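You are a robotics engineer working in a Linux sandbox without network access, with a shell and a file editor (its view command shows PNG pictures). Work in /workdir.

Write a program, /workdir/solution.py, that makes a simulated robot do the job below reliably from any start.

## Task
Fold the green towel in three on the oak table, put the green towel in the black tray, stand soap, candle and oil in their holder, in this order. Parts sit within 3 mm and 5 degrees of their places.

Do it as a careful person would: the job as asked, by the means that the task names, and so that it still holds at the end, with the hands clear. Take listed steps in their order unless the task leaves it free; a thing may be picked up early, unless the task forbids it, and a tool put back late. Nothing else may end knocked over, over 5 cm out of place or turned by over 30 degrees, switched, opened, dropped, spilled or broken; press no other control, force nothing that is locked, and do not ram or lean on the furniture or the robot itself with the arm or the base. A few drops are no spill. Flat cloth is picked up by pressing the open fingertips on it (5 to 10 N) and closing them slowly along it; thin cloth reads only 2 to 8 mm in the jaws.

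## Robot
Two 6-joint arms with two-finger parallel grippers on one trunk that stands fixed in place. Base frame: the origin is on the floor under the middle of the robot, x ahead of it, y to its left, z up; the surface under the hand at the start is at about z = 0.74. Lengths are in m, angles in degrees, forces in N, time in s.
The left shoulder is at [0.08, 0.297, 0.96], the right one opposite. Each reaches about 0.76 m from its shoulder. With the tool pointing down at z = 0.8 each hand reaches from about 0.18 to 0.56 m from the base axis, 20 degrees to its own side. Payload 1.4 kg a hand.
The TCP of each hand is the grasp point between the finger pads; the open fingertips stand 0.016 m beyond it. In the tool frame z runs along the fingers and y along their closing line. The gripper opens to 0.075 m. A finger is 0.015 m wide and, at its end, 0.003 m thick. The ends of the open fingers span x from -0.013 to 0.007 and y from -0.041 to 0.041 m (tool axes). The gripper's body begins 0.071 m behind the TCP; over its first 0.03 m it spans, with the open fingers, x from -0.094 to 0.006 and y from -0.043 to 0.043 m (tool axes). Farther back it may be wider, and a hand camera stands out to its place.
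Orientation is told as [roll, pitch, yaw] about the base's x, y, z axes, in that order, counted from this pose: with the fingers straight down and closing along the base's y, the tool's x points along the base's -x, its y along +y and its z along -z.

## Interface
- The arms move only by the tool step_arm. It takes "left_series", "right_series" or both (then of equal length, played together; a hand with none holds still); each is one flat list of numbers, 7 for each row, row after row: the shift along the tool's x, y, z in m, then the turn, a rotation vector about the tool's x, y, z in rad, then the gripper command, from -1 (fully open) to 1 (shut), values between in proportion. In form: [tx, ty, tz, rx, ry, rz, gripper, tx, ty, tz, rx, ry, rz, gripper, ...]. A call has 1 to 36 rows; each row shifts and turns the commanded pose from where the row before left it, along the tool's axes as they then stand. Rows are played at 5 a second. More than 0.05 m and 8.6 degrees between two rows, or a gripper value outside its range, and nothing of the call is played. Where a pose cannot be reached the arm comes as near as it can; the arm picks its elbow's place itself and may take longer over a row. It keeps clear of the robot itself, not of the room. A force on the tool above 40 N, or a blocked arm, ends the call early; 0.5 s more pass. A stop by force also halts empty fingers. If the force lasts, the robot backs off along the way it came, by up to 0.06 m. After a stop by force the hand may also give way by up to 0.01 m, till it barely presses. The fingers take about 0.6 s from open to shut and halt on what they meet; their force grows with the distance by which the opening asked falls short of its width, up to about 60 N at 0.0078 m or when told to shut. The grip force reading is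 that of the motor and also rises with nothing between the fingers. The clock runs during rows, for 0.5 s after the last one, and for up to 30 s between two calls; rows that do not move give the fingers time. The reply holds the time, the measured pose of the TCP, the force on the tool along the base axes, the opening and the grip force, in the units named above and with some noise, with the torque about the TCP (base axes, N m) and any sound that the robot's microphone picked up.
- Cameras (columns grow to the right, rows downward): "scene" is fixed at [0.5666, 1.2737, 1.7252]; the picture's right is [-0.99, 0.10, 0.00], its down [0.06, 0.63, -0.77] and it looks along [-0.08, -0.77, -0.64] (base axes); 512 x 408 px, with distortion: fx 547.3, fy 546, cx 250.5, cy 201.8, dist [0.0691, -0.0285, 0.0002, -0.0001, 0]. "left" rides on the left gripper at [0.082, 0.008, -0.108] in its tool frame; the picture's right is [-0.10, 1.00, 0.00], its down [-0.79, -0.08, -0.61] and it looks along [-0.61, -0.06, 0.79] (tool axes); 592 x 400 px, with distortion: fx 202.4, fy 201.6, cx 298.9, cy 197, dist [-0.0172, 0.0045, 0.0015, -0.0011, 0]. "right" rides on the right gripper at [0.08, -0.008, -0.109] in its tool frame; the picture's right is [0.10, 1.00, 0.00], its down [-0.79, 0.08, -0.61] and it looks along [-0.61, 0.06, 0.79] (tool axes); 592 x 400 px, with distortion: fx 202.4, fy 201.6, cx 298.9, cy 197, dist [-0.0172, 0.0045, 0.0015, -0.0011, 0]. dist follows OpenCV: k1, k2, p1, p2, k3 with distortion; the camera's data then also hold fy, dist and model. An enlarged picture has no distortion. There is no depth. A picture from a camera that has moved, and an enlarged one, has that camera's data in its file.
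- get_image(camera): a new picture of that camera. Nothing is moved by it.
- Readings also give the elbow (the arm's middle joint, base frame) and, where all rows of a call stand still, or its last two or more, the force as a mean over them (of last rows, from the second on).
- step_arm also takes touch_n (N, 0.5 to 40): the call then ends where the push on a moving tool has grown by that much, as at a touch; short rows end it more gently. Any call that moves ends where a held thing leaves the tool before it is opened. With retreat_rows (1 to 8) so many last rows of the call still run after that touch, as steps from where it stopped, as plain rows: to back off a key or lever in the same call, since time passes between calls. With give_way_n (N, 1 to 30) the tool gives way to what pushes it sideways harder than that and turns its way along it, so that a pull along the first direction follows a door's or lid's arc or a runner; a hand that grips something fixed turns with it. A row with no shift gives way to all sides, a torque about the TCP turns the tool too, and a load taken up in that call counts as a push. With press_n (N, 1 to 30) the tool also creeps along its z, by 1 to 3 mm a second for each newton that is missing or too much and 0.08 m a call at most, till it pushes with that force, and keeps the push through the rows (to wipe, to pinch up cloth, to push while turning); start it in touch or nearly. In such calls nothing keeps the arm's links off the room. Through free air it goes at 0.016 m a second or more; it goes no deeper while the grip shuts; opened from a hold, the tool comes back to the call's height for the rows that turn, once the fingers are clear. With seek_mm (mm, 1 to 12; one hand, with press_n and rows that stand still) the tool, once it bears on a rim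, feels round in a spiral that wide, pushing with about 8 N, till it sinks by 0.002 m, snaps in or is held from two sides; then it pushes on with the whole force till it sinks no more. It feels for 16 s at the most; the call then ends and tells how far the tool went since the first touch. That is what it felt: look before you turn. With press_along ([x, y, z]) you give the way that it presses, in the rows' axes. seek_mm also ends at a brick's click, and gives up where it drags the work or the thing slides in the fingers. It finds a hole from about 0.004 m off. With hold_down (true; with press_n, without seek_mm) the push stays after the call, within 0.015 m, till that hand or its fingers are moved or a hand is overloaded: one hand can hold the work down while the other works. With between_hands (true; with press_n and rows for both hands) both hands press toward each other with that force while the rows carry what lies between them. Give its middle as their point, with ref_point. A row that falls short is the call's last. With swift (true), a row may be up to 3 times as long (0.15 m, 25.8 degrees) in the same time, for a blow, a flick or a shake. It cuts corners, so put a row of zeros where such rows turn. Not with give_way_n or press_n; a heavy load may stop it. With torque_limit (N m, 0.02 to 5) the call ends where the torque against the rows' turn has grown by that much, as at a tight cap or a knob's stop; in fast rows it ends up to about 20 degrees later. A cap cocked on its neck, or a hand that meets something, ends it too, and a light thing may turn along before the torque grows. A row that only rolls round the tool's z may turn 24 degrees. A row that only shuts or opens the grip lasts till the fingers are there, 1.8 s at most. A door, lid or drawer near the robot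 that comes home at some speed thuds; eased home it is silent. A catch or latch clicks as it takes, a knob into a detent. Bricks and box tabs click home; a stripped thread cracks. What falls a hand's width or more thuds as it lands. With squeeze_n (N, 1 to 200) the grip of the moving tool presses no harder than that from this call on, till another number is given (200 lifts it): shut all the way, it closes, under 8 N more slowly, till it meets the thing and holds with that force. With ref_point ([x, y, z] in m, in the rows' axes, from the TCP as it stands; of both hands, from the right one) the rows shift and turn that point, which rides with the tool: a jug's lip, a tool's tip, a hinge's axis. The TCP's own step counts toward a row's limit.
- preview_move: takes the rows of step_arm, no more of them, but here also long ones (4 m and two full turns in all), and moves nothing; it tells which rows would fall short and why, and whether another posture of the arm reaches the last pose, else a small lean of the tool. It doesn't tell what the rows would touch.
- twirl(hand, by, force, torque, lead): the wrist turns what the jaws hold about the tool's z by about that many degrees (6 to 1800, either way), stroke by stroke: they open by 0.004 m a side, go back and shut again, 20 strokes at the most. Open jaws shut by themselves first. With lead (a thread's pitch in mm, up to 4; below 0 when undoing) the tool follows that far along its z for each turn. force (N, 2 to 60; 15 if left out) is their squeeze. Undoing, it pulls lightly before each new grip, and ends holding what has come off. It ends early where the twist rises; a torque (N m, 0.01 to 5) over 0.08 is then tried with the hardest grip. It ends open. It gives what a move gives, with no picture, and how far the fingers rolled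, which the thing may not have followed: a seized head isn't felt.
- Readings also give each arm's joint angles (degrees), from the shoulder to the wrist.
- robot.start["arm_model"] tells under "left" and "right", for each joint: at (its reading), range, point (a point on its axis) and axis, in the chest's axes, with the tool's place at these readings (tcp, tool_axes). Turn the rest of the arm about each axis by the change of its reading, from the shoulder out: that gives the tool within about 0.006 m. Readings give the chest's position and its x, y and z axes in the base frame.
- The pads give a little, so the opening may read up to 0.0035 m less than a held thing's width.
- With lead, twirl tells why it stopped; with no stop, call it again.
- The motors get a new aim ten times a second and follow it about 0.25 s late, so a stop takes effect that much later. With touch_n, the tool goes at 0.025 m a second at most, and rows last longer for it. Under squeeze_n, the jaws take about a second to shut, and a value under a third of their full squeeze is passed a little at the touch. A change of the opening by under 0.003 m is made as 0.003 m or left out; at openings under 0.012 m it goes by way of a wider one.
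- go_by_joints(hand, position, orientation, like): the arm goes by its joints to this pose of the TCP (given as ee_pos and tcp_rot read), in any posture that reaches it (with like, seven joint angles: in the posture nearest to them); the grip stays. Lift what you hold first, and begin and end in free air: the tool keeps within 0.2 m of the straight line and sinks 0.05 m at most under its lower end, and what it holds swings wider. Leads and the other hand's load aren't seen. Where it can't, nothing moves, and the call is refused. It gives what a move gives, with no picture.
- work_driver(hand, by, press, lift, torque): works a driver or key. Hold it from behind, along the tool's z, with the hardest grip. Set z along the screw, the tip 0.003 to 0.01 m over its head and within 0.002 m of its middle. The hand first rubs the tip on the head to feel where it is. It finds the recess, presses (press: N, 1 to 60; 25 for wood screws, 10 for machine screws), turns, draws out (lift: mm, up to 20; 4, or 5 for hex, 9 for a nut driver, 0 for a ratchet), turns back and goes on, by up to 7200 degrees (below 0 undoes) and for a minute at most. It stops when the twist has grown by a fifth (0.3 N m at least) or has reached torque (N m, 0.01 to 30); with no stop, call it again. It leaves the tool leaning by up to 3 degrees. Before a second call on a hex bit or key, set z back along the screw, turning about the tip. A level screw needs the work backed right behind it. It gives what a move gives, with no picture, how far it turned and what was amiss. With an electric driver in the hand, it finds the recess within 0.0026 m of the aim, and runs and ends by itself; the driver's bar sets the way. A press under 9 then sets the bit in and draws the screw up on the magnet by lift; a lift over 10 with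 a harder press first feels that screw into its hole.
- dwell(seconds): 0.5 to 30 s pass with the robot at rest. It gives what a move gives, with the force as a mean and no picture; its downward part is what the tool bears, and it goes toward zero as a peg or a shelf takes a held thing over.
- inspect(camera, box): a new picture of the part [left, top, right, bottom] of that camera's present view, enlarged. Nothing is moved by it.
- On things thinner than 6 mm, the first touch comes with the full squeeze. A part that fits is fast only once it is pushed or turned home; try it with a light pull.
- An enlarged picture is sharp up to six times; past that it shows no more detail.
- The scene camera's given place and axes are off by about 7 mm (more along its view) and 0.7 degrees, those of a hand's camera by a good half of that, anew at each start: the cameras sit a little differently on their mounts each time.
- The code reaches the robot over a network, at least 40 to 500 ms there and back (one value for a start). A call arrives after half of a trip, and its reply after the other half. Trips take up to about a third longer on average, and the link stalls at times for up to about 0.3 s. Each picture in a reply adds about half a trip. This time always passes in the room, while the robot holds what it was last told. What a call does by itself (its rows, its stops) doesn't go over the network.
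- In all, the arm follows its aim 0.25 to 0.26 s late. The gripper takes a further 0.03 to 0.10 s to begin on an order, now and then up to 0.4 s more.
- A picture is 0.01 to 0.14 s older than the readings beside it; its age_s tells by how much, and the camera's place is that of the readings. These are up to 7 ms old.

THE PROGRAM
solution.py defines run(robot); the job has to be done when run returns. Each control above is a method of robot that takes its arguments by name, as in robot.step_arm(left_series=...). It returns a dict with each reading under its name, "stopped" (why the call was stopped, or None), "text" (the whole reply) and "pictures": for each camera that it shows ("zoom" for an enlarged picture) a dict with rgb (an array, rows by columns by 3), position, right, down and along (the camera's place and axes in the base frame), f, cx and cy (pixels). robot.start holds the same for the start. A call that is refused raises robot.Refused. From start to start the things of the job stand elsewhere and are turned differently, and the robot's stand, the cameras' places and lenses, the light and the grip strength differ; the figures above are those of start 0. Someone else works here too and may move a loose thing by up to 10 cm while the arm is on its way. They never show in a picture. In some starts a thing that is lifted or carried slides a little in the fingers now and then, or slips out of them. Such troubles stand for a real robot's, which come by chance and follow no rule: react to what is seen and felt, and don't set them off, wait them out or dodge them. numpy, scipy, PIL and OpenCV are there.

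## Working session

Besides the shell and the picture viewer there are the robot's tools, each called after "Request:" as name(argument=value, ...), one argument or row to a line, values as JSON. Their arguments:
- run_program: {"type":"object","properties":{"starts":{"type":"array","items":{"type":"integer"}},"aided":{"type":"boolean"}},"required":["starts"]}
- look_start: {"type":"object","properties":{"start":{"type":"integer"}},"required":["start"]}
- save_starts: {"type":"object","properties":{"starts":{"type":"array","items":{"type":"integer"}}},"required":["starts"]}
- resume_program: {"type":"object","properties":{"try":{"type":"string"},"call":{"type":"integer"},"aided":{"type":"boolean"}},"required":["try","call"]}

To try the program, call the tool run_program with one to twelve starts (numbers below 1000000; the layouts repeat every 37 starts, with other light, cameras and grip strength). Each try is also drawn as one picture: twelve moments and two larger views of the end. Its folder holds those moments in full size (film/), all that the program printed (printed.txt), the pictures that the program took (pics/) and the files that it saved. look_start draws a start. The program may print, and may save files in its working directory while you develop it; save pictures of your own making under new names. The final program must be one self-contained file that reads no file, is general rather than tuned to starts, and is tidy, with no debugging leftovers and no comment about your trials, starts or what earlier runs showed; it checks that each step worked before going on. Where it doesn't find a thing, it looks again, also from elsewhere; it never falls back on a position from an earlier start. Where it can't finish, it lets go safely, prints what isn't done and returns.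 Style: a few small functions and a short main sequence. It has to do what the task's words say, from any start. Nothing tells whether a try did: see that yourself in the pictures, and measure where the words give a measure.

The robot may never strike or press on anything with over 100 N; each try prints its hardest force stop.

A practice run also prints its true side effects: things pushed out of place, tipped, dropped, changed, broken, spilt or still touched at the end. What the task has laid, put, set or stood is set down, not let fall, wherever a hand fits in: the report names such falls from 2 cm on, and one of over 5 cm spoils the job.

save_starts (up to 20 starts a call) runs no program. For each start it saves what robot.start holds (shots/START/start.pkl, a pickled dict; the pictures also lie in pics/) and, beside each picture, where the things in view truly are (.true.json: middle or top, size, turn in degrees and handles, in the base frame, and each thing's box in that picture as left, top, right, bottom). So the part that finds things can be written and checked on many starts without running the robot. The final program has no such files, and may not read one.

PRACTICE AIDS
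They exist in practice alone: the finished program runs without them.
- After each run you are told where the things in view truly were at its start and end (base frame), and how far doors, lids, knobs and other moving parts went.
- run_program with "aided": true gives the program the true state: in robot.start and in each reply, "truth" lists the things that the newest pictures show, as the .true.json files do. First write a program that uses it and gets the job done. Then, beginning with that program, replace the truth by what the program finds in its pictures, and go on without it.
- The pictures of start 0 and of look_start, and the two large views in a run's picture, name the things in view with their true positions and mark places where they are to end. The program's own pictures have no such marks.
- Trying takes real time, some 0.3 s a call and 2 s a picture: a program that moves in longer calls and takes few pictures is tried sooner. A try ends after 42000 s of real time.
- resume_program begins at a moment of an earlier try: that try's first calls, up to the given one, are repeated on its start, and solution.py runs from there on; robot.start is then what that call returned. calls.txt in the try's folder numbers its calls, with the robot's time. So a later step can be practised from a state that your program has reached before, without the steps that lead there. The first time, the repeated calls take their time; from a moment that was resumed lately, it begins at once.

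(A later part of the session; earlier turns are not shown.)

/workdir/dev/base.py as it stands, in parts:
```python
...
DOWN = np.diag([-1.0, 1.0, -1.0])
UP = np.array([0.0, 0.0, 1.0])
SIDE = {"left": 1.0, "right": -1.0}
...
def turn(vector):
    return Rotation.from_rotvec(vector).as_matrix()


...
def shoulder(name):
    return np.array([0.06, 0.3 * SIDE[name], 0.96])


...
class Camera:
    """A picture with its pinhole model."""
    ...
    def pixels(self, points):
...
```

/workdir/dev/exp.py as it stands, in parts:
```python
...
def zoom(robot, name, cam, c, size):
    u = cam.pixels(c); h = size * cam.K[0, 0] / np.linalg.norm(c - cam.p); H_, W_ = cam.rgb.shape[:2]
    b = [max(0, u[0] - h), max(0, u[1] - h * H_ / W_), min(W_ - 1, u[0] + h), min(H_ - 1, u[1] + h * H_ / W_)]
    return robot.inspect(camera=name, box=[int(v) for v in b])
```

Request:
run_program(
  starts=[0,7,20,31],
  aided=true,
)

```text
start 0: the program ran to its end; ended at 138 s after 115 calls; force stops 0; side effects: none; picture: runs/011_start0/film.png
truly, at the start (base frame, m): green towel middle [0.533, 0.028, 0.769], its own corners [[0.424, 0.092, 0.748], [0.53, 0.086, 0.743], [0.664, -0.047, 0.743], [0.528, 0.089, 0.75]], 19% lying open; oak table top [0.585, -0.03, 0.74], turned 90.0 degrees; guest tray top [0.512, -0.304, 0.745], turned -101.0 degrees; stone holder middle [0.608, 0.337, 0.755], turned -162.0 degrees; guest soap middle [0.3, 0.351, 0.77], turned -65.0 degrees; votive candle middle [0.37, 0.362, 0.767], turned -71.0 degrees; bath oil middle [0.349, 0.174, 0.782], turned -77.0 degrees; black tray middle [0.512, -0.304, 0.751], turned -101.0 degrees
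truly, at the end (base frame, m): green towel middle [0.533, 0.028, 0.769], its own corners [[0.424, 0.092, 0.748], [0.53, 0.086, 0.743], [0.664, -0.047, 0.743], [0.528, 0.089, 0.75]], 19% lying open; oak table top [0.585, -0.03, 0.74], turned 90.0 degrees; guest tray top [0.512, -0.304, 0.745], turned -101.0 degrees; stone holder middle [0.608, 0.337, 0.755], turned -162.0 degrees; guest soap middle [0.3, 0.351, 0.77], turned -65.0 degrees; votive candle middle [0.37, 0.362, 0.767], turned -71.0 degrees; bath oil middle [0.349, 0.174, 0.782], turned -77.0 degrees; black tray middle [0.512, -0.304, 0.751], turned -101.0 degrees

start 7: the program ran to its end; ended at 154 s after 115 calls; force stops 0; side effects: none; picture: runs/011_start7/film.png
truly, at the start (base frame, m): green towel middle [0.499, -0.104, 0.767], its own corners [[0.389, -0.048, 0.748], [0.488, -0.049, 0.743], [0.633, -0.169, 0.743], [0.49, -0.038, 0.743]], 20% lying open; oak table top [0.535, -0.08, 0.74], turned 90.0 degrees; guest tray top [0.41, -0.38, 0.745], turned -78.0 degrees; stone holder middle [0.416, 0.319, 0.755], turned 80.0 degrees; guest soap middle [0.458, 0.11, 0.77], turned 178.0 degrees; votive candle middle [0.263, 0.16, 0.767], turned 29.0 degrees; bath oil middle [0.318, 0.295, 0.782], turned 87.0 degrees; black tray middle [0.41, -0.38, 0.751], turned -78.0 degrees
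truly, at the end (base frame, m): green towel middle [0.499, -0.104, 0.767], its own corners [[0.389, -0.048, 0.748], [0.488, -0.049, 0.743], [0.633, -0.169, 0.743], [0.49, -0.038, 0.743]], 20% lying open; oak table top [0.535, -0.08, 0.74], turned 90.0 degrees; guest tray top [0.41, -0.38, 0.745], turned -78.0 degrees; stone holder middle [0.416, 0.319, 0.755], turned 80.0 degrees; guest soap middle [0.458, 0.11, 0.77], turned 178.0 degrees; votive candle middle [0.263, 0.16, 0.767], turned 29.0 degrees; bath oil middle [0.318, 0.295, 0.782], turned 87.0 degrees; black tray middle [0.41, -0.38, 0.751], turned -78.0 degrees; black pebble middle [0.36, 0.781, 0.748], turned -93.0 degrees

start 20: the program ran to its end; ended at 187 s after 115 calls; force stops 0; side effects: none; picture: runs/011_start20/film.png
truly, at the start (base frame, m): green towel middle [0.535, -0.011, 0.767], its own corners [[0.423, 0.062, 0.757], [0.543, 0.038, 0.743], [0.638, -0.114, 0.743], [0.548, 0.044, 0.743]], 20% lying open; oak table top [0.585, -0.03, 0.74], turned 90.0 degrees; guest tray top [0.482, -0.352, 0.745], turned -103.0 degrees; stone holder middle [0.59, 0.181, 0.755], turned 109.0 degrees; guest soap middle [0.285, 0.407, 0.77], turned -149.0 degrees; votive candle middle [0.361, 0.151, 0.767], turned 83.0 degrees; bath oil middle [0.451, 0.228, 0.782], turned -89.0 degrees; black tray middle [0.482, -0.352, 0.751], turned -103.0 degrees
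truly, at the end (base frame, m): green towel middle [0.535, -0.011, 0.767], its own corners [[0.423, 0.062, 0.757], [0.543, 0.038, 0.743], [0.638, -0.114, 0.743], [0.548, 0.044, 0.743]], 20% lying open; oak table top [0.585, -0.03, 0.74], turned 90.0 degrees; guest tray top [0.482, -0.352, 0.745], turned -103.0 degrees; stone holder middle [0.59, 0.181, 0.755], turned 109.0 degrees; guest soap middle [0.285, 0.407, 0.77], turned -149.0 degrees; votive candle middle [0.361, 0.151, 0.767], turned 83.0 degrees; bath oil middle [0.451, 0.228, 0.782], turned -89.0 degrees; black tray middle [0.482, -0.352, 0.751], turned -103.0 degrees

start 31: the program ran to its end; ended at 150 s after 115 calls; force stops 0; side effects: none; picture: runs/011_start31/film.png
truly, at the start (base frame, m): green towel middle [0.412, 0.005, 0.77], its own corners [[0.304, 0.079, 0.746], [0.402, 0.066, 0.743], [0.545, -0.078, 0.743], [0.411, 0.067, 0.743]], 18% lying open; oak table top [0.485, -0.03, 0.74], turned 90.0 degrees; guest tray top [0.471, -0.303, 0.745], turned -93.0 degrees; stone holder middle [0.513, 0.393, 0.755], turned 87.0 degrees; guest soap middle [0.358, 0.105, 0.77], turned 63.0 degrees; votive candle middle [0.489, 0.193, 0.767], turned -101.0 degrees; bath oil middle [0.393, 0.398, 0.782], turned -76.0 degrees; black tray middle [0.471, -0.303, 0.751], turned -93.0 degrees
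truly, at the end (base frame, m): green towel middle [0.412, 0.005, 0.77], its own corners [[0.304, 0.079, 0.746], [0.402, 0.066, 0.743], [0.545, -0.078, 0.743], [0.411, 0.067, 0.743]], 18% lying open; oak table top [0.485, -0.03, 0.74], turned 90.0 degrees; guest tray top [0.471, -0.303, 0.745], turned -93.0 degrees; stone holder middle [0.513, 0.393, 0.755], turned 87.0 degrees; guest soap middle [0.358, 0.105, 0.77], turned 63.0 degrees; votive candle middle [0.489, 0.193, 0.767], turned -101.0 degrees; bath oil middle [0.393, 0.398, 0.782], turned -76.0 degrees; black tray middle [0.471, -0.303, 0.751], turned -93.0 degrees; black pebble middle [0.309, 0.831, 0.748], turned -93.0 degrees
```

```bash
cd /workdir; grep -h -E "MARGIN|stopped|Error|UNREACH" runs/011*/log.txt | cut -c1-200 | head; python - <<'EOF'
from PIL import Image
import glob
fs=sorted(glob.glob('runs/011_start7/pics/*zoom.png'))
W=Image.new('RGB',(592*3,410*2))
for k,f in enumerate([fs[0],fs[1],fs[3],fs[4],fs[6],fs[7]]): W.paste(Image.open(f),(592*(k%3),410*(k//3)))
W.save('tmp/a.png')
EOF
```

```text
MARGIN left -2.4145814871645843
```

View /workdir/tmp/a.png

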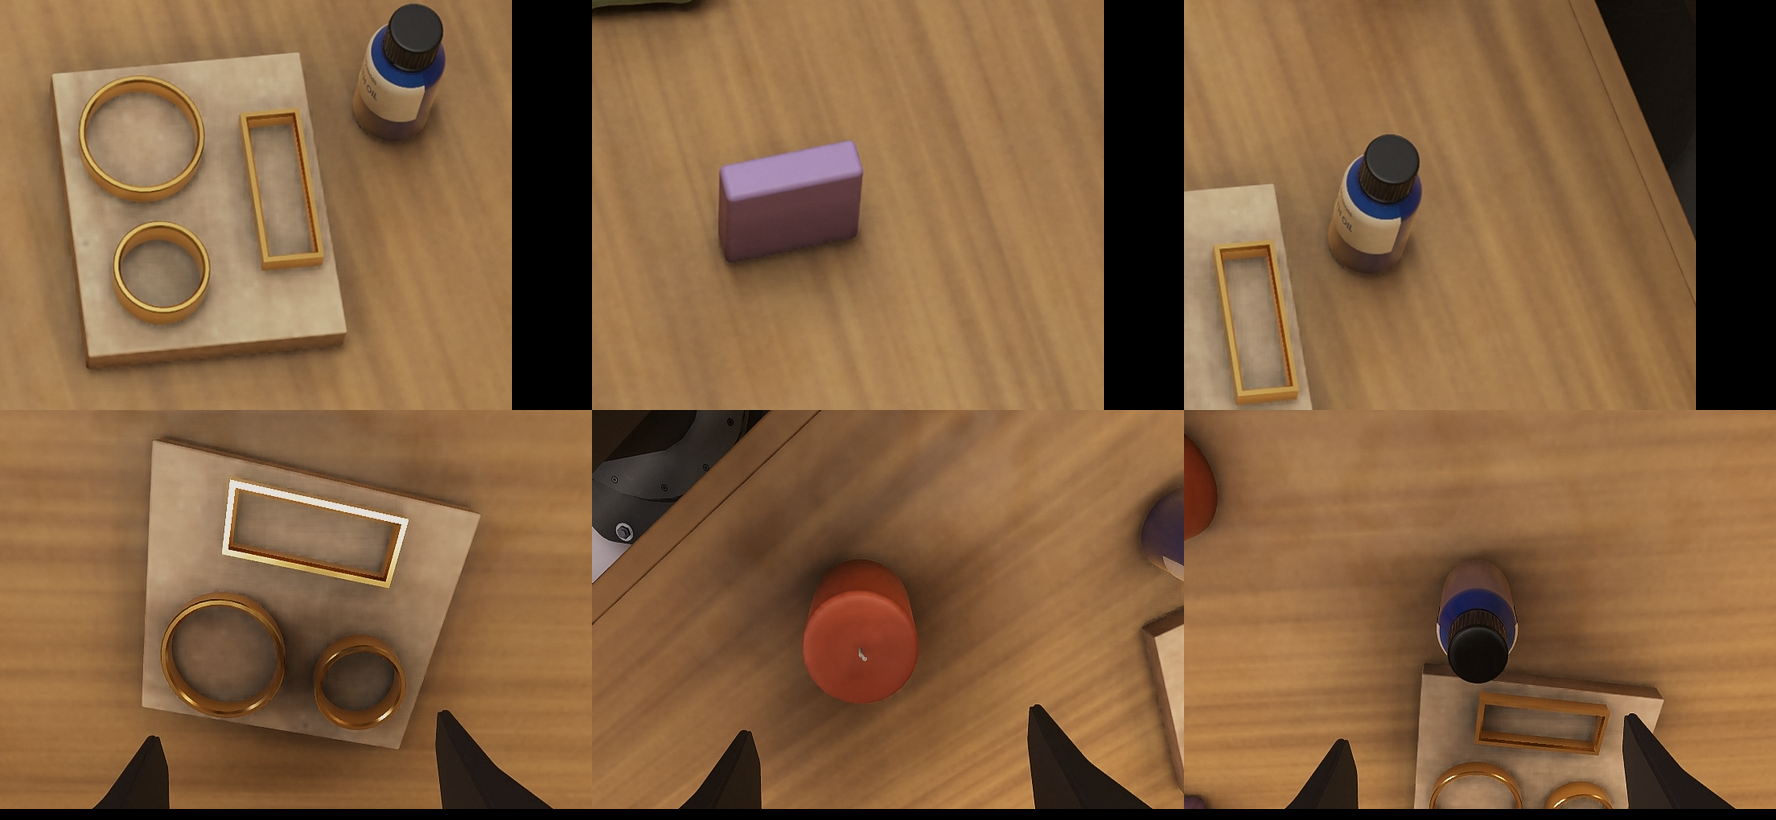

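```bash
cd /workdir; cat > dev/calib_data.py <<'EOF'
exec(open('/workdir/dev/base.py').read())
import pickle,glob,sys
np.set_printoptions(precision=3,suppress=True,linewidth=200)
def load(d):
    out=[]
    with open(d+'/dump.pkl','rb') as f:
        while True:
            try: out.append(pickle.load(f))
            except EOFError: return out
def rot_of(rpy): return Rotation.from_euler('xyz', rpy, degrees=True).as_matrix() @ DOWN
def masks(rgb):
    h,s,v=np.moveaxis(cv2.cvtColor(cv2.GaussianBlur(rgb,(0,0),0.7).astype(np.float32)/255,cv2.COLOR_RGB2HSV),-1,0)
    return {'guest soap':(h>255)&(h<350)&(s>0.15)&(v>0.15),'votive candle':((h<19)|(h>355))&(s>0.6)&(v>0.2)}
def model(t):
    c=np.array(t['centre']);y=np.radians(t['yaw'])
    if 'soap' in t['name']:
        P=np.array([[a*(.03-.001*(k==0)),b*(.009-.001*(k==1)),z*(.03-.001*(k==2))] for a in(-1,1) for b in(-1,1) for z in(-1,1) for k in range(3)])
    else:
        a=np.linspace(0,2*np.pi,24,endpoint=False)
        P=np.array([[.023*np.cos(x),.023*np.sin(x),z] for x in a for z in(-.027,.021)])
    return c+P@turn(y*UP).T
def hullc(uv):
    m=cv2.moments(cv2.convexHull(uv.astype(np.float32)));return np.array([m['m10'],m['m01']])/m['m00'],m['m00']
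if __name__=='__main__':
  allobs={}
  for d in sorted(glob.glob('/workdir/runs/011_*')):
    D=load(d);T={t['name']:t for t in D[0][1]['truth']}
    obs=[]
    for tag,r in D:
        if tag=='move': last=r
        if tag in SIDE:
            cam=Camera(r['pictures'][tag]);M=masks(cam.rgb)
            o={'name':tag,'q':np.array(last[tag+'_joint angles']),'p':np.array(last[tag+'_ee_pos']),'R':rot_of(last[tag+'_tcp_rot']),'cam':cam,'marks':[]}
            for n,m in M.items():
                P=model(T[n]);c,a=hullc(cam.pixels(P))
                lab,k=ndimage.label(ndimage.binary_opening(m))
                for i in range(1,k+1):
                    ys,xs=np.nonzero(lab==i)
                    if len(xs)<0.6*a or xs.min()==0 or ys.min()==0 or xs.max()==591: continue
                    c2,a2=hullc(np.column_stack([xs,ys]))
                    dark=cam.rgb[max(ys.min()-2,0):ys.max()+3,max(xs.min()-2,0):xs.max()+3].max(-1)<35
                    if np.linalg.norm(c2-c)<45 and 0.7<a2/a<1.3 and dark.mean()<0.01: o['marks'].append((P,c2));
            obs.append(o)
    allobs[d]=obs
    for h in SIDE: print(d,h,sum(len(o['marks']) for o in obs if o['name']==h),np.array([c2-hullc(o['cam'].pixels(P))[0] for o in obs if o['name']==h for P,c2 in o['marks']])[:8].round(1).tolist())
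  pickle.dump(allobs,open('/workdir/tmp/obs.pkl','wb'))
EOF
python dev/calib_data.py
cat > dev/calib_fit.py <<'EOF'
__name__='x'
exec(open('/workdir/dev/calib_data.py').read())
import __main__; __main__.Camera=Camera
import copy
A=pickle.load(open('/workdir/tmp/obs.pkl','rb'))
PT=np.array([[0,0,0],[.02,0,0],[.02,0,.264],[.265,0,.324],[.265,0,.25],[.265,0,.25]])
def chain(name,q):
    s=SIDE[name];q=np.radians(np.delete(q,2)-[0,0,90,90,90,0])
    AX=np.array([[0,0,-s],[0,1,0],[0,1,0],[0,1,0],[s,0,0],[0,0,s]])
    R=np.eye(3);t=shoulder(name).copy();pts=[];ax=[]
    for j in range(6):
        pts.append(R@PT[j]+t);ax.append(R@AX[j]);Rj=turn(AX[j]*q[j]);t=t+R@(PT[j]-Rj@PT[j]);R=R@Rj
    return np.array(pts),np.array(ax),R@np.array([.221,0,.0837])+t,R@DOWN
def torques(pts,ax,p,R):
    m=[(1,1.2,(pts[1]+pts[2])/2),(2,1.0,(pts[2]+pts[3])/2),(3,.4,(pts[3]+pts[4])/2),(4,.35,pts[4]+R[:,2]*.02),(5,.7,pts[5]+R[:,2]*.08)]
    return np.array([sum(np.cross(c-pts[j],[0,0,-9.8*w])@ax[j] for k,w,c in m if k>=j) for j in range(6)])
def corrected(o,x,mode):
    pts,ax,p,R=o['chain'];tau=o['tau']
    dq=np.radians(x[:6].copy())
    if 'sag' in mode: dq[1:5]+=np.radians(x[12:16])*tau[1:5]
    if 'lash' in mode: dq[1:5]+=np.radians(x[16:20])*np.tanh(tau[1:5]/0.1)
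    G=np.eye(3);t=np.zeros(3)
    for j in range(6):
        Rj=turn(ax[j]*dq[j]);t=t+G@(pts[j]-Rj@pts[j]);G=G@Rj
    c=copy.copy(o['cam']);c.p=G@(c.p+R@x[6:9]/1000)+t;c.R=G@c.R@turn(np.radians(x[9:12]))
    return c,G,G@p+t-p
for d,obs in A.items():
  for h in SIDE:
    O=[o for o in obs if o['name']==h and o['marks']]
    for o in O: o['chain']=chain(h,o['q']);o['tau']=torques(*o['chain'])
    for mode in ['','sag','sag lash']:
        def f(x,pr=True):
            r=[]
            for o in O:
                c=corrected(o,x,mode)[0]
                for P,c2 in o['marks']: r+=list(hullc(c.pixels(P))[0]-c2)
            return np.r_[r,0.5*x/np.r_[[3]*6,[3]*3,[.3]*3,[1]*4,[1]*4]] if pr else np.array(r)
        s=optimize.least_squares(f,np.zeros(20),diff_step=None,x_scale=1,loss='soft_l1',jac=lambda x:optimize.approx_fprime(x,f,0.02))
        r=f(s.x,False)
        print(d[-7:],h[0],mode.ljust(8),'rms %.2f'%np.sqrt((r**2).mean()),s.x.round(1))
    e=[corrected(o,s.x,mode)[1:] for o in O]
    print('   rot err',np.degrees([np.linalg.norm(Rotation.from_matrix(G).as_rotvec()) for G,_ in e]).round(1)[:8],'pos mm',np.array([np.linalg.norm(t)*1000 for _,t in e]).round(0)[:8], 'fk', np.abs(O[0]['chain'][2]-O[0]['p']).max().round(4))
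EOF
python dev/calib_fit.py
```

```text
/workdir/runs/011_start0 left 34 [[8.8, -6.1], [6.0, -6.5], [5.5, -5.5], [0.3, -16.4], [-4.0, -1.2], [8.5, -10.8], [6.6, -8.9], [-4.1, -13.3]]
/workdir/runs/011_start0 right 21 [[1.2, 8.4], [2.9, 10.9], [7.3, 11.4], [7.4, 10.7], [6.3, 9.6], [5.4, 11.8], [6.0, 11.5], [6.1, 10.3]]
/workdir/runs/011_start20 left 32 [[4.7, 3.9], [2.4, -6.5], [-6.5, -2.2], [4.5, 1.0], [-7.3, -1.1], [3.0, 0.8], [1.1, -6.8], [2.5, 1.3]]
/workdir/runs/011_start20 right 27 [[16.0, 10.9], [12.5, 12.4], [2.7, 5.4], [2.8, 8.0], [15.7, 4.6], [4.6, 10.7], [-0.6, 12.1], [-1.9, 13.7]]
/workdir/runs/011_start31 left 19 [[-2.1, 2.6], [-0.6, -3.0], [-2.3, 0.7], [-4.4, -4.6], [-2.3, 0.9], [-0.8, 2.0], [0.7, 2.5], [-3.8, 3.9]]
/workdir/runs/011_start31 right 19 [[1.7, -0.0], [2.8, 1.6], [5.4, -0.8], [2.4, -2.9], [3.8, 1.8], [0.7, -1.2], [3.6, -1.1], [2.7, 1.7]]
/workdir/runs/011_start7 left 23 [[2.7, 3.5], [-15.4, -15.9], [-8.3, -3.0], [-8.1, -8.0], [1.2, 14.4], [-15.8, -14.4], [-3.4, -12.9], [-15.5, -24.6]]
/workdir/runs/011_start7 right 41 [[0.9, -8.7], [1.4, -6.8], [-5.1, -2.5], [6.0, -9.6], [6.3, -6.3], [-2.4, -9.7], [0.1, -9.5], [-4.8, -2.5]]
_start0 l          rms 0.57 [ 0.   0.3  0.8 -2.1 -0.1 -1.3 -5.5 -1.9 -3.6 -0.5  0.   0.1  0.   0.   0.   0.   0.   0.   0.   0. ]
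_start0 l sag      rms 0.42 [ 0.  -1.6  1.5 -2.3 -0.1 -1.2 -6.9 -2.2 -1.3 -0.3  0.1  0.1  0.1  0.   0.5  0.9  0.   0.   0.   0. ]
_start0 l sag lash rms 0.39 [-0.  -1.6  1.4 -2.3 -0.1 -1.2 -6.9 -2.2 -0.9 -0.4  0.1  0.1  0.2  0.   0.4 -0.2 -0.2  0.2  0.1  0.2]
   rot err [1.8 2.  1.8 2.3 1.7 1.9 1.5 1.8] pos mm [4. 3. 5. 4. 2. 5. 8. 5.] fk 0.0003
_start0 r          rms 0.34 [-0.8  0.8  1.1  0.   0.3 -0.6  8.4 -2.6 -6.2  0.3  0.1  0.1  0.   0.   0.   0.   0.   0.   0.   0. ]
_start0 r sag      rms 0.34 [-0.9  0.   0.7  0.3  0.1 -0.6  7.6 -2.6 -3.3  0.4  0.   0.1  0.   0.1  0.   0.7  0.   0.   0.   0. ]
_start0 r sag lash rms 0.30 [-0.9 -0.1  0.1  0.5 -0.1 -0.6  6.6 -2.3 -1.4  0.5  0.   0.1  0.   0.2  0.1 -0.1 -0.   0.  -0.   0.5]
   rot err [1.6 1.8 1.8 1.6 1.8 1.7 1.7 1.7] pos mm [11. 11. 13.  9. 13. 11. 10. 12.] fk 0.0002
start20 l          rms 0.88 [-0.6  0.1  0.7 -1.6 -0.9  1.2 -0.5  1.8 -0.5 -0.1  0.4  0.2  0.   0.   0.   0.   0.   0.   0.   0. ]
start20 l sag      rms 0.80 [-0.7 -1.   1.  -1.7 -1.   1.1 -1.3  1.5  0.2 -0.   0.4  0.2  0.1  0.   0.4  0.5  0.   0.   0.   0. ]
start20 l sag lash rms 0.81 [-0.7 -0.9  0.8 -1.8 -0.9  1.1 -1.3  1.6  0.1 -0.1  0.4  0.2  0.1  0.   0.3  0.4 -0.1  0.1  0.   0. ]
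   rot err [2.2 2.3 2.2 2.2 2.4 2.4 2.2 2.5] pos mm [5. 4. 4. 5. 4. 4. 5. 3.] fk 0.0003
start20 r          rms 0.62 [-0.5  1.5 -0.2  1.4  1.4  0.8  3.3  0.6  1.7  0.  -0.4 -0.3  0.   0.   0.   0.   0.   0.   0.   0. ]
start20 r sag      rms 0.49 [-0.1  3.1 -3.3  2.4  1.8  1.   4.7 -0.9  2.6 -0.2 -0.3 -0.2 -0.1  0.2  0.2 -0.3  0.   0.   0.   0. ]
start20 r sag lash rms 0.45 [-0.2  2.6 -3.1  2.   1.8  1.   3.2 -0.8  1.1  0.1 -0.3 -0.2 -0.1  0.3 -0.2 -0.7  0.3 -0.3  0.2  0.1]
   rot err [3.9 3.6 4.2 4.1 4.  4.  3.4 4.2] pos mm [12.  8. 10.  7.  8.  8.  8. 11.] fk 0.0004
start31 l          rms 0.50 [-0.1  0.5 -0.1 -0.1 -0.4 -2.  -5.4  2.1 -0.3  0.1  0.2  0.1  0.   0.   0.   0.   0.   0.   0.   0. ]
start31 l sag      rms 0.41 [-0.1 -0.2 -0.9 -0.3 -0.4 -2.  -5.4  1.9  1.3  0.1  0.1  0.1  0.   0.2  0.  -0.5  0.   0.   0.   0. ]
start31 l sag lash rms 0.38 [-0.1 -0.  -1.6 -0.5 -0.4 -2.  -5.1  1.7  1.   0.1  0.2  0.1  0.   0.4 -0.4  0.3 -0.  -0.2  0.1 -0.3]
   rot err [2.  2.1 2.  2.  1.9 1.9 2.  2. ] pos mm [2. 3. 2. 3. 3. 2. 2. 2.] fk 0.0003
start31 r          rms 0.32 [-0.4 -0.2  1.2 -0.4  0.2  1.8  1.   0.1 -7.6 -0.2  0.2  0.1  0.   0.   0.   0.   0.   0.   0.   0. ]
start31 r sag      rms 0.24 [-0.5 -1.1 -0.1  0.4  0.1  1.9 -0.2 -0.6 -1.4 -0.1  0.2  0.2  0.   0.2  0.5  0.9  0.   0.   0.   0. ]
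start31 r sag lash rms 0.22 [-0.5 -1.1  0.   0.2  0.1  1.9 -0.2 -0.6 -2.1 -0.1  0.2  0.2  0.   0.2  0.3  0.8 -0.1  0.   0.2  0. ]
   rot err [2.6 2.5 2.5 2.5 2.6 2.3 2.6 2.5] pos mm [7. 7. 5. 6. 7. 5. 6. 6.] fk 0.0003
_start7 l          rms 2.28 [-2.9  1.8 -2.3  2.7  0.3  2.2  8.6 -0.6  0.8 -1.6 -0.  -0.   0.   0.   0.   0.   0.   0.   0.   0. ]
_start7 l sag      rms 1.59 [-2.3  7.5  0.6  3.5  0.8  3.2  4.5  0.2 -9.4 -0.4 -0.2 -0.2 -0.3 -1.1  1.8 -5.6  0.   0.   0.   0. ]
_start7 l sag lash rms 1.52 [-2.2  6.7  0.1  3.5  0.8  3.3  5.1 -0.5 -8.6 -0.5 -0.1 -0.1 -0.3 -1.   2.2 -1.1  0.5  0.  -0.1 -0.8]
   rot err [7.  7.  7.5 6.4 6.5 7.1 7.3 6.4] pos mm [16. 17. 12. 19. 15. 18. 18. 20.] fk 0.0002
_start7 r          rms 0.79 [-0.7  0.5  0.8 -1.7 -3.  -0.5  7.2  3.5  1.2 -0.7 -0.7 -0.7  0.   0.   0.   0.   0.   0.   0.   0. ]
_start7 r sag      rms 0.59 [-0.6 -1.1  3.  -2.3 -2.9 -0.6  6.   0.5  3.6 -0.5 -0.4 -0.3  0.1 -0.3  1.1 -0.1  0.   0.   0.   0. ]
_start7 r sag lash rms 0.55 [-0.7 -1.1  1.9 -2.  -3.  -0.8  5.3 -0.3  4.6 -0.5 -0.3 -0.2  0.1 -0.2  0.7 -0.3 -0.1  0.2  0.2  0.2]
   rot err [2.9 3.2 3.2 3.3 2.9 2.7 3.1 2.7] pos mm [6. 7. 5. 5. 5. 4. 5. 5.] fk 0.0003
```

```bash
cd /workdir
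cat > dev/stats.py <<'EOF'
exec(open('/workdir/dev/base.py').read())
import pickle,json
np.set_printoptions(precision=2,suppress=True,linewidth=200)
S={}
for i in range(37):
    d=pickle.load(open(f'/workdir/shots/{i}/start.pkl','rb'))
    for c in ['scene','left','right']:
        cam=Camera(d['pictures'][c]);rgb=cam.rgb
        hsv=cv2.cvtColor(cv2.GaussianBlur(rgb,(0,0),0.7).astype(np.float32)/255,cv2.COLOR_RGB2HSV)
        h,s,v=np.moveaxis(hsv,-1,0)
        for t in json.load(open(f'/workdir/shots/{i}/pics/000_{c}.true.json'))['things']:
            if 'box' not in t: continue
            l,tp,r,b=t['box'];sl=np.s_[max(tp,0):b,max(l,0):r]
            H=h[sl];m={'green towel':(H>55)&(H<190),'guest soap':(H>250)&(H<355),'votive candle':(H<21)&(s[sl]>.5),'bath oil':(H>200)&(H<260)&(s[sl]>.4),'stone holder':(s[sl]<.45),'black tray':(s[sl]<.4)}.get(t['name'])
            if m is None: continue
            m=ndimage.binary_erosion(m&(v[sl]>.12 if t['name']!='black tray' else True))
            if m.sum()>15: S.setdefault((t['name'],c=='scene'),[]).append(np.percentile(hsv[sl][m],[5,50,95],axis=0).T.ravel())
            if t['name']=='green towel':
                m=(H>18)&(H<45)&(s[sl]>.35)&(v[sl]>.25)
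                if m.sum()>30:S.setdefault(('wood',c=='scene'),[]).append(np.percentile(hsv[sl][m],[5,50,95],axis=0).T.ravel())
for k,a in sorted(S.items()):
    a=np.array(a);print(k,len(a),'H5min/H50 range/H95max',a[:,0].min().round(),a[:,1].min().round(),a[:,1].max().round(),a[:,2].max().round(),'S',np.array([a[:,3].min(),a[:,4].min(),a[:,4].max(),a[:,5].max()]),'V',np.array([a[:,6].min(),a[:,7].min(),a[:,7].max(),a[:,8].max()]))
# fingertips
tips={'left':[],'right':[]}
for i in range(37):
    d=pickle.load(open(f'/workdir/shots/{i}/start.pkl','rb'))
    for c in tips:
        cam=Camera(d['pictures'][c]);m=d['arm_model'][c];R=np.array(m['tool_axes']).T;p=np.array(d[c+'_ee_pos'])
        if i<3: print(c,((cam.p-p)@R*1000),cam.K[0,0],cam.K[:2,2],cam.rgb.shape,cam.pixels(p+np.array([[.007,-.039,.016],[.007,.039,.016]])@R.T).ravel())
EOF
python dev/stats.py; python - <<'EOF'
from PIL import Image
W=Image.new('RGB',(1600,600))
for k,(i,c) in enumerate([(0,'left'),(1,'left'),(3,'right'),(6,'right')]):
    W.paste(Image.open(f'/workdir/shots/{i}/pics/000_{c}.png').crop((200,140,400,215)).resize((800,300),Image.BICUBIC),(800*(k%2),300*(k//2)))
W.save('/workdir/tmp/a.png')
EOF
```

```text
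('bath oil', False) 56 H5min/H50 range/H95max 221.0 225.0 253.0 258.0 S [0.42 0.46 0.66 0.83] V [0.15 0.21 0.47 0.59]
('bath oil', True) 4 H5min/H50 range/H95max 222.0 224.0 247.0 252.0 S [0.45 0.49 0.57 0.59] V [0.21 0.27 0.36 0.36]
('black tray', False) 36 H5min/H50 range/H95max 0.0 20.0 76.0 150.0 S [0.05 0.09 0.36 0.4 ] V [0.09 0.15 0.55 0.81]
('black tray', True) 19 H5min/H50 range/H95max 0.0 9.0 264.0 355.0 S [0.04 0.07 0.36 0.39] V [0.09 0.19 0.4  0.55]
('green towel', False) 72 H5min/H50 range/H95max 57.0 60.0 123.0 141.0 S [0.1  0.2  0.38 0.48] V [0.18 0.36 0.79 0.91]
('green towel', True) 37 H5min/H50 range/H95max 58.0 68.0 103.0 114.0 S [0.13 0.21 0.37 0.45] V [0.2  0.42 0.61 0.8 ]
('guest soap', False) 67 H5min/H50 range/H95max 260.0 277.0 351.0 355.0 S [0.13 0.2  0.4  0.42] V [0.19 0.28 0.89 1.  ]
('guest soap', True) 37 H5min/H50 range/H95max 281.0 291.0 349.0 355.0 S [0.15 0.16 0.35 0.41] V [0.14 0.39 0.94 0.98]
('stone holder', False) 66 H5min/H50 range/H95max 0.0 20.0 48.0 345.0 S [0.13 0.2  0.42 0.44] V [0.12 0.13 1.   1.  ]
('stone holder', True) 37 H5min/H50 range/H95max 0.0 29.0 37.0 43.0 S [0.08 0.3  0.41 0.43] V [0.14 0.61 0.99 1.  ]
('votive candle', False) 72 H5min/H50 range/H95max 11.0 12.0 17.0 20.0 S [0.54 0.65 0.87 0.91] V [0.16 0.25 0.91 1.  ]
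('votive candle', True) 37 H5min/H50 range/H95max 12.0 13.0 18.0 20.0 S [0.52 0.6  0.84 0.89] V [0.24 0.41 0.97 1.  ]
('wood', False) 72 H5min/H50 range/H95max 26.0 28.0 41.0 43.0 S [0.38 0.46 0.66 0.71] V [0.27 0.47 0.91 0.99]
('wood', True) 37 H5min/H50 range/H95max 26.0 28.0 34.0 41.0 S [0.39 0.47 0.59 0.66] V [0.27 0.49 0.83 0.94]
left [  82.81    8.84 -110.01] 202.4 [298.9 197. ] (400, 592, 3) [243.81 178.32 350.95 169.38]
right [  79.95   -8.56 -109.34] 202.4 [298.9 197. ] (400, 592, 3) [245.18 166.11 354.01 175.42]
left [  81.07    8.85 -111.36] 202.4 [298.9 197. ] (400, 592, 3) [244.1  175.61 351.19 166.44]
right [  79.74   -8.36 -109.51] 202.4 [298.9 197. ] (400, 592, 3) [245.42 166.07 354.26 175.22]
left [  81.26    8.69 -111.15] 202.4 [298.9 197. ] (400, 592, 3) [243.73 176.09 350.87 167.  ]
right [  79.73   -8.85 -109.19] 202.4 [298.9 197. ] (400, 592, 3) [245.36 166.33 354.34 175.58]
```

View /workdir/tmp/a.png

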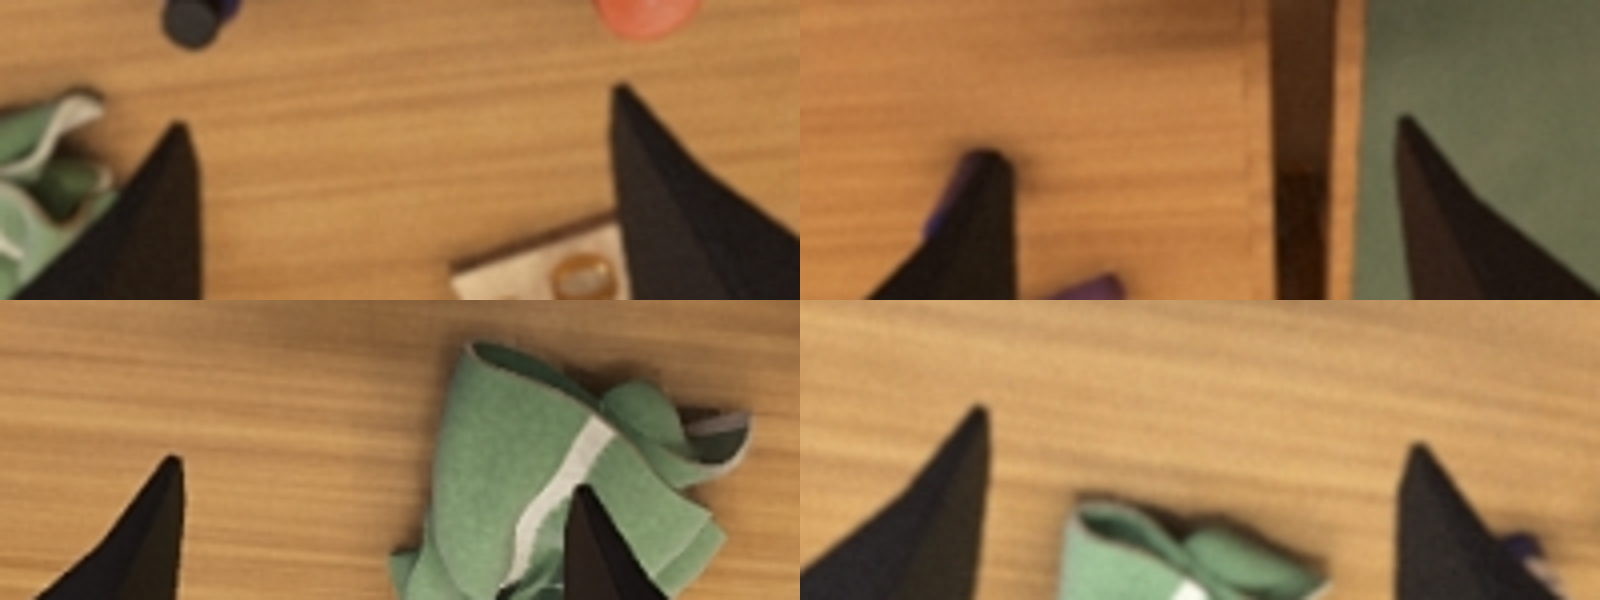

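```bash
cd /workdir; cat > dev/stats2.py <<'EOF'
__name__='x'
exec(open('/workdir/dev/calib_data.py').read())
for d in sorted(glob.glob('/workdir/runs/011_*'))[:2]:
    D=load(d);T={t['name']:t for t in D[0][1]['truth']}
    out={}
    for tag,r in D[1:]:
        for k,p in r['pictures'].items():
            cam=Camera(p);c=np.array(T['oak table']['top'])
            g=c+np.stack(np.meshgrid(np.linspace(-.3,.3,60),np.linspace(-.55,.55,110),[0]),-1).reshape(-1,3)
            u=cam.pixels(g).round().astype(int);H,W=cam.rgb.shape[:2]
            ok=(u[:,0]>=0)&(u[:,0]<W)&(u[:,1]>=0)&(u[:,1]<H)&((g-cam.p)@cam.R[:,2]>0.05)
            px=cam.rgb[u[ok,1],u[ok,0]].astype(float);px=px[(px[:,0]>1.5*px[:,2])&(px[:,0]>60)]
            if len(px)>30: m=np.median(px,0);out.setdefault(tag,[]).append((int(m[0]),round(float(np.median(px[:,1]/px[:,0])),2),round(float(np.median(px[:,2]/px[:,0])),2)))
    for k,v in out.items(): print(k,v[:12])
EOF
python dev/stats2.py
```

```text
scene [(186, 0.71, 0.42)]
scenezoom [(186, 0.71, 0.42), (186, 0.72, 0.46), (196, 0.73, 0.46), (192, 0.73, 0.46)]
left [(191, 0.7, 0.39), (186, 0.7, 0.4), (185, 0.7, 0.4), (168, 0.69, 0.4), (171, 0.69, 0.39), (181, 0.69, 0.38), (182, 0.7, 0.41), (172, 0.7, 0.39), (195, 0.7, 0.39), (171, 0.69, 0.39), (164, 0.69, 0.38), (172, 0.7, 0.39)]
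leftzoom [(160, 0.68, 0.37), (176, 0.7, 0.4), (177, 0.7, 0.41), (162, 0.7, 0.41)]
right [(187, 0.72, 0.42), (194, 0.73, 0.43), (199, 0.73, 0.43), (171, 0.72, 0.42), (190, 0.73, 0.43), (189, 0.72, 0.42), (197, 0.73, 0.43), (204, 0.73, 0.43), (203, 0.73, 0.43), (206, 0.73, 0.43), (205, 0.73, 0.43), (193, 0.73, 0.43)]
scene [(174, 0.75, 0.47)]
scenezoom [(173, 0.74, 0.46), (180, 0.75, 0.48), (181, 0.75, 0.48), (187, 0.76, 0.48)]
left [(191, 0.72, 0.43), (186, 0.72, 0.43), (205, 0.72, 0.43), (186, 0.71, 0.41), (177, 0.71, 0.42), (209, 0.72, 0.43), (197, 0.72, 0.42), (199, 0.72, 0.43), (178, 0.72, 0.42), (192, 0.72, 0.43), (184, 0.72, 0.42), (199, 0.73, 0.43)]
leftzoom [(173, 0.72, 0.41), (194, 0.73, 0.45), (169, 0.72, 0.45), (185, 0.73, 0.45)]
right [(177, 0.72, 0.42), (171, 0.72, 0.42), (168, 0.72, 0.42), (170, 0.72, 0.42), (166, 0.72, 0.42), (166, 0.72, 0.42), (174, 0.72, 0.42), (181, 0.73, 0.43), (175, 0.73, 0.43), (181, 0.72, 0.42), (171, 0.72, 0.42), (175, 0.72, 0.42)]
```

```bash
cd /workdir; cat > dev/p0_core.py <<'EOF'
"""Fold the towel in three, lay it in the tray, then stand soap, candle and oil in their holder."""
from functools import cached_property
from itertools import product

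import cv2
import numpy as np
from scipy import ndimage, optimize
from scipy.spatial.transform import Rotation

TABLE = 0.74
TABLE_SIZE = (0.69, 1.18)
TRAY_SIZE = (0.36, 0.23)
TRAY_FLOOR, TRAY_RIM = TABLE + 0.005, TABLE + 0.022
UP = np.array([0.0, 0.0, 1.0])
DOWN = np.diag([-1.0, 1.0, -1.0])
rad = np.radians


class Failed(Exception):
    """A step did not work."""


# ---------------------------------------------------------------- geometry

def norm(v):
    return float(np.linalg.norm(v))


def unit(v):
    return np.asarray(v, float) / max(norm(v), 1e-12)


def heading(angle):
    return np.array([np.cos(angle), np.sin(angle), 0.0])


def azimuth(v):
    return float(np.arctan2(v[1], v[0]))


def wrap(angle, period=2 * np.pi):
    return (angle + period / 2) % period - period / 2


def at(point, z):
    return np.array([point[0], point[1], z], float)


def turn(vector):
    return cv2.Rodrigues(np.array(vector, float))[0]


def turn_between(a, b):
    return Rotation.from_matrix(a[:3, :3].T @ b[:3, :3]).as_rotvec()


def pose(p, R=np.eye(3)):
    T = np.eye(4)
    T[:3, :3], T[:3, 3] = R, p
    return T


def motion(x):
    """The pose given by a shift and a rotation vector."""
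    return pose(x[:3], turn(x[3:6]))


def upright(p, yaw):
    return pose(p, turn(yaw * UP))


def inverse(T):
    return pose(-T[:3, :3].T @ T[:3, 3], T[:3, :3].T)


def shifted(T, by):
    return pose(T[:3, 3] + by, T[:3, :3])


def blend(a, b, share):
    return pose(a[:3, 3] + share * (b[:3, 3] - a[:3, 3]), a[:3, :3] @ turn(share * turn_between(a, b)))


def apply(T, points):
    return np.asarray(points, float) @ T[:3, :3].T + T[:3, 3]


def tool(yaw, tilt=0.0, toward=None):
    """Tool axes: fingers down, turned by yaw, then leaning by tilt so that they point toward an azimuth."""
    toward = yaw if toward is None else toward
    return turn(tilt * heading(toward - np.pi / 2)) @ turn(yaw * UP) @ DOWN


def outside(T, size, points):
    """Signed distance in the plane from a rectangle to points; below zero inside it."""
    d = np.abs(apply(inverse(T), points)[..., :2]) - np.array(size[:2]) / 2
    return np.linalg.norm(np.maximum(d, 0), axis=-1) + np.minimum(d.max(-1), 0)


def ring(radius, z, centre=(0, 0), count=32):
    a = np.linspace(0, 2 * np.pi, count, endpoint=False)
    return np.column_stack([centre[0] + radius * np.cos(a), centre[1] + radius * np.sin(a), np.full(count, z)])


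def rectangle(size, z=0.0, centre=(0, 0)):
    return np.array([[centre[0] + a * size[0] / 2, centre[1] + b * size[1] / 2, z]
                     for a, b in ((1, 1), (-1, 1), (-1, -1), (1, -1))])


def along_loop(loop, step):
    """Points spread along a closed polygon, and its direction at each."""
    points, ways = [], []
    for a, b in zip(loop, np.roll(loop, -1, 0)):
        count = max(1, round(norm(b - a) / step))
        points += [a + (b - a) * (i + 0.5) / count for i in range(count)]
        ways += [unit(b - a)] * count
    return np.array(points), np.array(ways)


# ---------------------------------------------------------------- kinematics

UPPER_ARM, FOREARM, WRIST_DROP = 0.264, 0.25224, 0.074
WRIST = np.array([-0.044, 0.0, -0.1663])
FOREARM_KINK = rad(13.76)


def joints_for(shoulder, T):
    """Joint angles for a tool pose, and the degrees left to the nearest limit (below zero: out of reach)."""
    w = apply(T, WRIST) - shoulder
    swing = azimuth(w)
    M = turn(-swing * UP) @ T[:3, :3]
    pitch = np.arctan2(-M[0, 2], -M[2, 2])
    r = np.hypot(w[0], w[1]) - 0.02 + WRIST_DROP * np.sin(pitch)
    h = w[2] + WRIST_DROP * np.cos(pitch)
    c = (r * r + h * h - UPPER_ARM ** 2 - FOREARM ** 2) / (2 * UPPER_ARM * FOREARM)
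    bend = np.arccos(np.clip(c, -1, 1))
    lift = np.arctan2(r, h) - np.arctan2(FOREARM * np.sin(bend), UPPER_ARM + FOREARM * np.cos(bend))
    q = np.array([swing, lift, bend, wrap(np.pi + pitch - lift - bend - FOREARM_KINK),
                  np.arcsin(np.clip(M[1, 2], -1, 1)), np.arctan2(-M[1, 0], M[1, 1])])
    degrees = np.degrees(q)
    slack = min((degrees - [-140, -60, 12, -88, -88, -118]).min(), ([140, 118, 146, 88, 88, 118] - degrees).min())
    return q, slack - 100 * max(abs(c) - 1, 0)


def pose_for(shoulder, q):
    pitch = q[1] + q[2] + q[3] + FOREARM_KINK - np.pi
    r = 0.02 + UPPER_ARM * np.sin(q[1]) + FOREARM * np.sin(q[1] + q[2]) - WRIST_DROP * np.sin(pitch)
    h = UPPER_ARM * np.cos(q[1]) + FOREARM * np.cos(q[1] + q[2]) - WRIST_DROP * np.cos(pitch)
    R = turn(q[0] * UP) @ turn([0, pitch, 0]) @ turn([q[4], 0, 0]) @ turn(q[5] * UP) @ DOWN
    return pose(shoulder + r * heading(q[0]) + h * UP - R @ WRIST, R)


# ---------------------------------------------------------------- pictures

WOOD = np.array([1.0, 0.72, 0.42])


def pose_of_picture(picture):
    axes = np.column_stack([picture[key] for key in ("right", "down", "along")])
    return pose(picture["position"], Rotation.from_matrix(axes).as_matrix())


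class View:
    """A picture with its camera model and the colour classes of its pixels."""

    def __init__(self, picture, gains=1.0):
        self.rgb = (picture["rgb"] * (np.ones(3) * gains / 255)).astype(np.float32)
        self.size = np.array(self.rgb.shape[1::-1])
        self.stated = self.T = pose_of_picture(picture)
        self.f = np.array([picture["f"], picture.get("fy", picture["f"])], float)
        self.c = np.array([picture["cx"], picture["cy"]], float)
        self.dist = np.array(picture.get("dist", np.zeros(5)), float)

    def pixels(self, points, T=None):
        local = apply(inverse(self.T if T is None else T), points)
        x, y = np.moveaxis(local[..., :2] / np.maximum(local[..., 2:], 1e-3), -1, 0)
        k1, k2, p1, p2, k3 = self.dist
        r2 = np.minimum(x * x + y * y, 4.0)
        gain = 1 + r2 * (k1 + r2 * (k2 + r2 * k3))
        near = r2 < 4.0
        u = x * gain + near * (2 * p1 * x * y + p2 * (r2 + 2 * x * x))
        v = y * gain + near * (2 * p2 * x * y + p1 * (r2 + 2 * y * y))
        return np.stack([u, v], -1) * self.f + self.c

    def rays(self, pixels):
        plain = (np.asarray(pixels, float) - self.c) / self.f
        flat = cv2.undistortPoints(plain.reshape(-1, 1, 2), np.eye(3), self.dist).reshape(plain.shape)
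        return np.concatenate([flat, np.ones_like(flat[..., :1])], -1) @ self.T[:3, :3].T

    def on_plane(self, pixels, z=TABLE):
        rays = self.rays(pixels)
        return self.T[:3, 3] + rays * (z - self.T[2, 3]) / np.minimum(rays[..., 2:], -1e-3)

    def shows(self, pixels, border=0):
        return np.all((pixels >= border) & (pixels <= self.size - 1 - border), axis=-1)

    def scale(self, point):
        """Pixels per metre at a point."""
        return self.f[0] / max(apply(inverse(self.T), point)[2], 0.02)

    @cached_property
    def hsv(self):
        return np.moveaxis(cv2.cvtColor(cv2.GaussianBlur(self.rgb, (0, 0), 0.7), cv2.COLOR_RGB2HSV), -1, 0)

    def mask(self, colour):
        h, s, v = self.hsv
        return {"wood": lambda: (h > 26) & (h < 40) & (s > 0.49) & (s < 0.75) & (v > 0.3),
                "stone": lambda: (h > 15) & (h < 55) & (s < 0.44) & (v > 0.45),
                "black": lambda: (v < 0.2) | ((s < 0.4) & (v < 0.62) & ((h < 50) | (s < 0.15))),
                "towel": lambda: (h > 52) & (h < 170) & (s > 0.1) & (v > 0.08),
                "soap": lambda: (h > 265) & (h < 358) & (s > 0.12) & (s < 0.55) & (v > 0.2),
                "candle": lambda: ((h < 21) | (h > 355)) & (s > 0.58) & (v > 0.25),
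                "oil": lambda: (h > 205) & (h < 262) & (s > 0.35) & (v > 0.12)}[colour]()


def sample(image, pixels):
    """Values of an image at pixels, zero outside of it."""
    pixels = np.clip(pixels, -1e4, 1e4).astype(np.float32)
    grid = pixels if pixels.ndim == 3 else pixels[None]
    values = cv2.remap(np.asarray(image, np.float32), grid, None, cv2.INTER_LINEAR)
    return values if pixels.ndim == 3 else values[0]


def plan_grid(T, half, step):
    """A square grid of points in the x-y plane of a pose; columns run along its x."""
    line = np.arange(-round(half / step), round(half / step) + 1) * step
    x, y = np.meshgrid(line, line)
    return apply(T, np.stack([x, y, 0 * x], -1))


def white_balance(picture):
    """Gains that give the oak its usual colour in this camera."""
    view = View(picture)
    colours = sample(view.rgb, view.pixels(plan_grid(pose([0.53, -0.1, TABLE]), 0.25, 0.005))).reshape(-1, 3)
    oak = colours[(colours[:, 0] > 1.5 * colours[:, 2]) & (colours[:, 0] > 1.15 * colours[:, 1]) & (colours[:, 0] > 0.3)]
    return WOOD / np.median(oak / oak[:, :1], axis=0) if len(oak) > 50 else np.ones(3)


def blobs(mask, least):
    """Pixel lists of a mask's connected parts, the largest first."""
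    count, labels, stats, _ = cv2.connectedComponentsWithStats(mask.astype(np.uint8))
    order = sorted(range(1, count), key=lambda i: -stats[i, cv2.CC_STAT_AREA])
    return [np.argwhere(labels == i)[:, ::-1].astype(float) for i in order if stats[i, cv2.CC_STAT_AREA] >= least]


def hull_middle(pixels):
    """Centre and area of the convex hull of some pixels."""
    m = cv2.moments(cv2.convexHull((pixels - pixels[0]).astype(np.float32)))
    return pixels[0] + np.array([m["m10"], m["m01"]]) / max(m["m00"], 1e-9), m["m00"]
EOF
cat > dev/t1.py <<'EOF'
exec(open('/workdir/dev/p0_core.py').read())
import pickle
from PIL import Image
sh=np.array([.06,.3,.96]);q=rad([20,30,70,40,25,-50]);print(np.degrees(joints_for(sh,pose_for(sh,q))[0]))
rows=[]
for i in [2,8,12,19,24,32]:
    d=pickle.load(open(f'/workdir/shots/{i}/start.pkl','rb'));p=d['pictures']['scene']
    v=View(p,white_balance(p));u=v.pixels(plan_grid(pose([.5,-.1,TABLE]),.8,.005))
    a=sample(v.rgb,u)
    col=np.zeros(v.rgb.shape,np.float32)
    for k,c in dict(wood=(.6,.4,.1),stone=(1,1,1),black=(.3,.3,.3),towel=(0,1,0),soap=(1,0,1),candle=(1,0,0),oil=(0,0,1)).items(): col[v.mask(k)]=c
    rows.append(np.vstack([a,sample(col,u)]))
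Image.fromarray((np.clip(np.hstack(rows),0,1)*255).astype(np.uint8)).save('/workdir/tmp/a.png')
EOF
python dev/t1.py
```

```text
[ 20.  30.  70.  40.  25. -50.]
```

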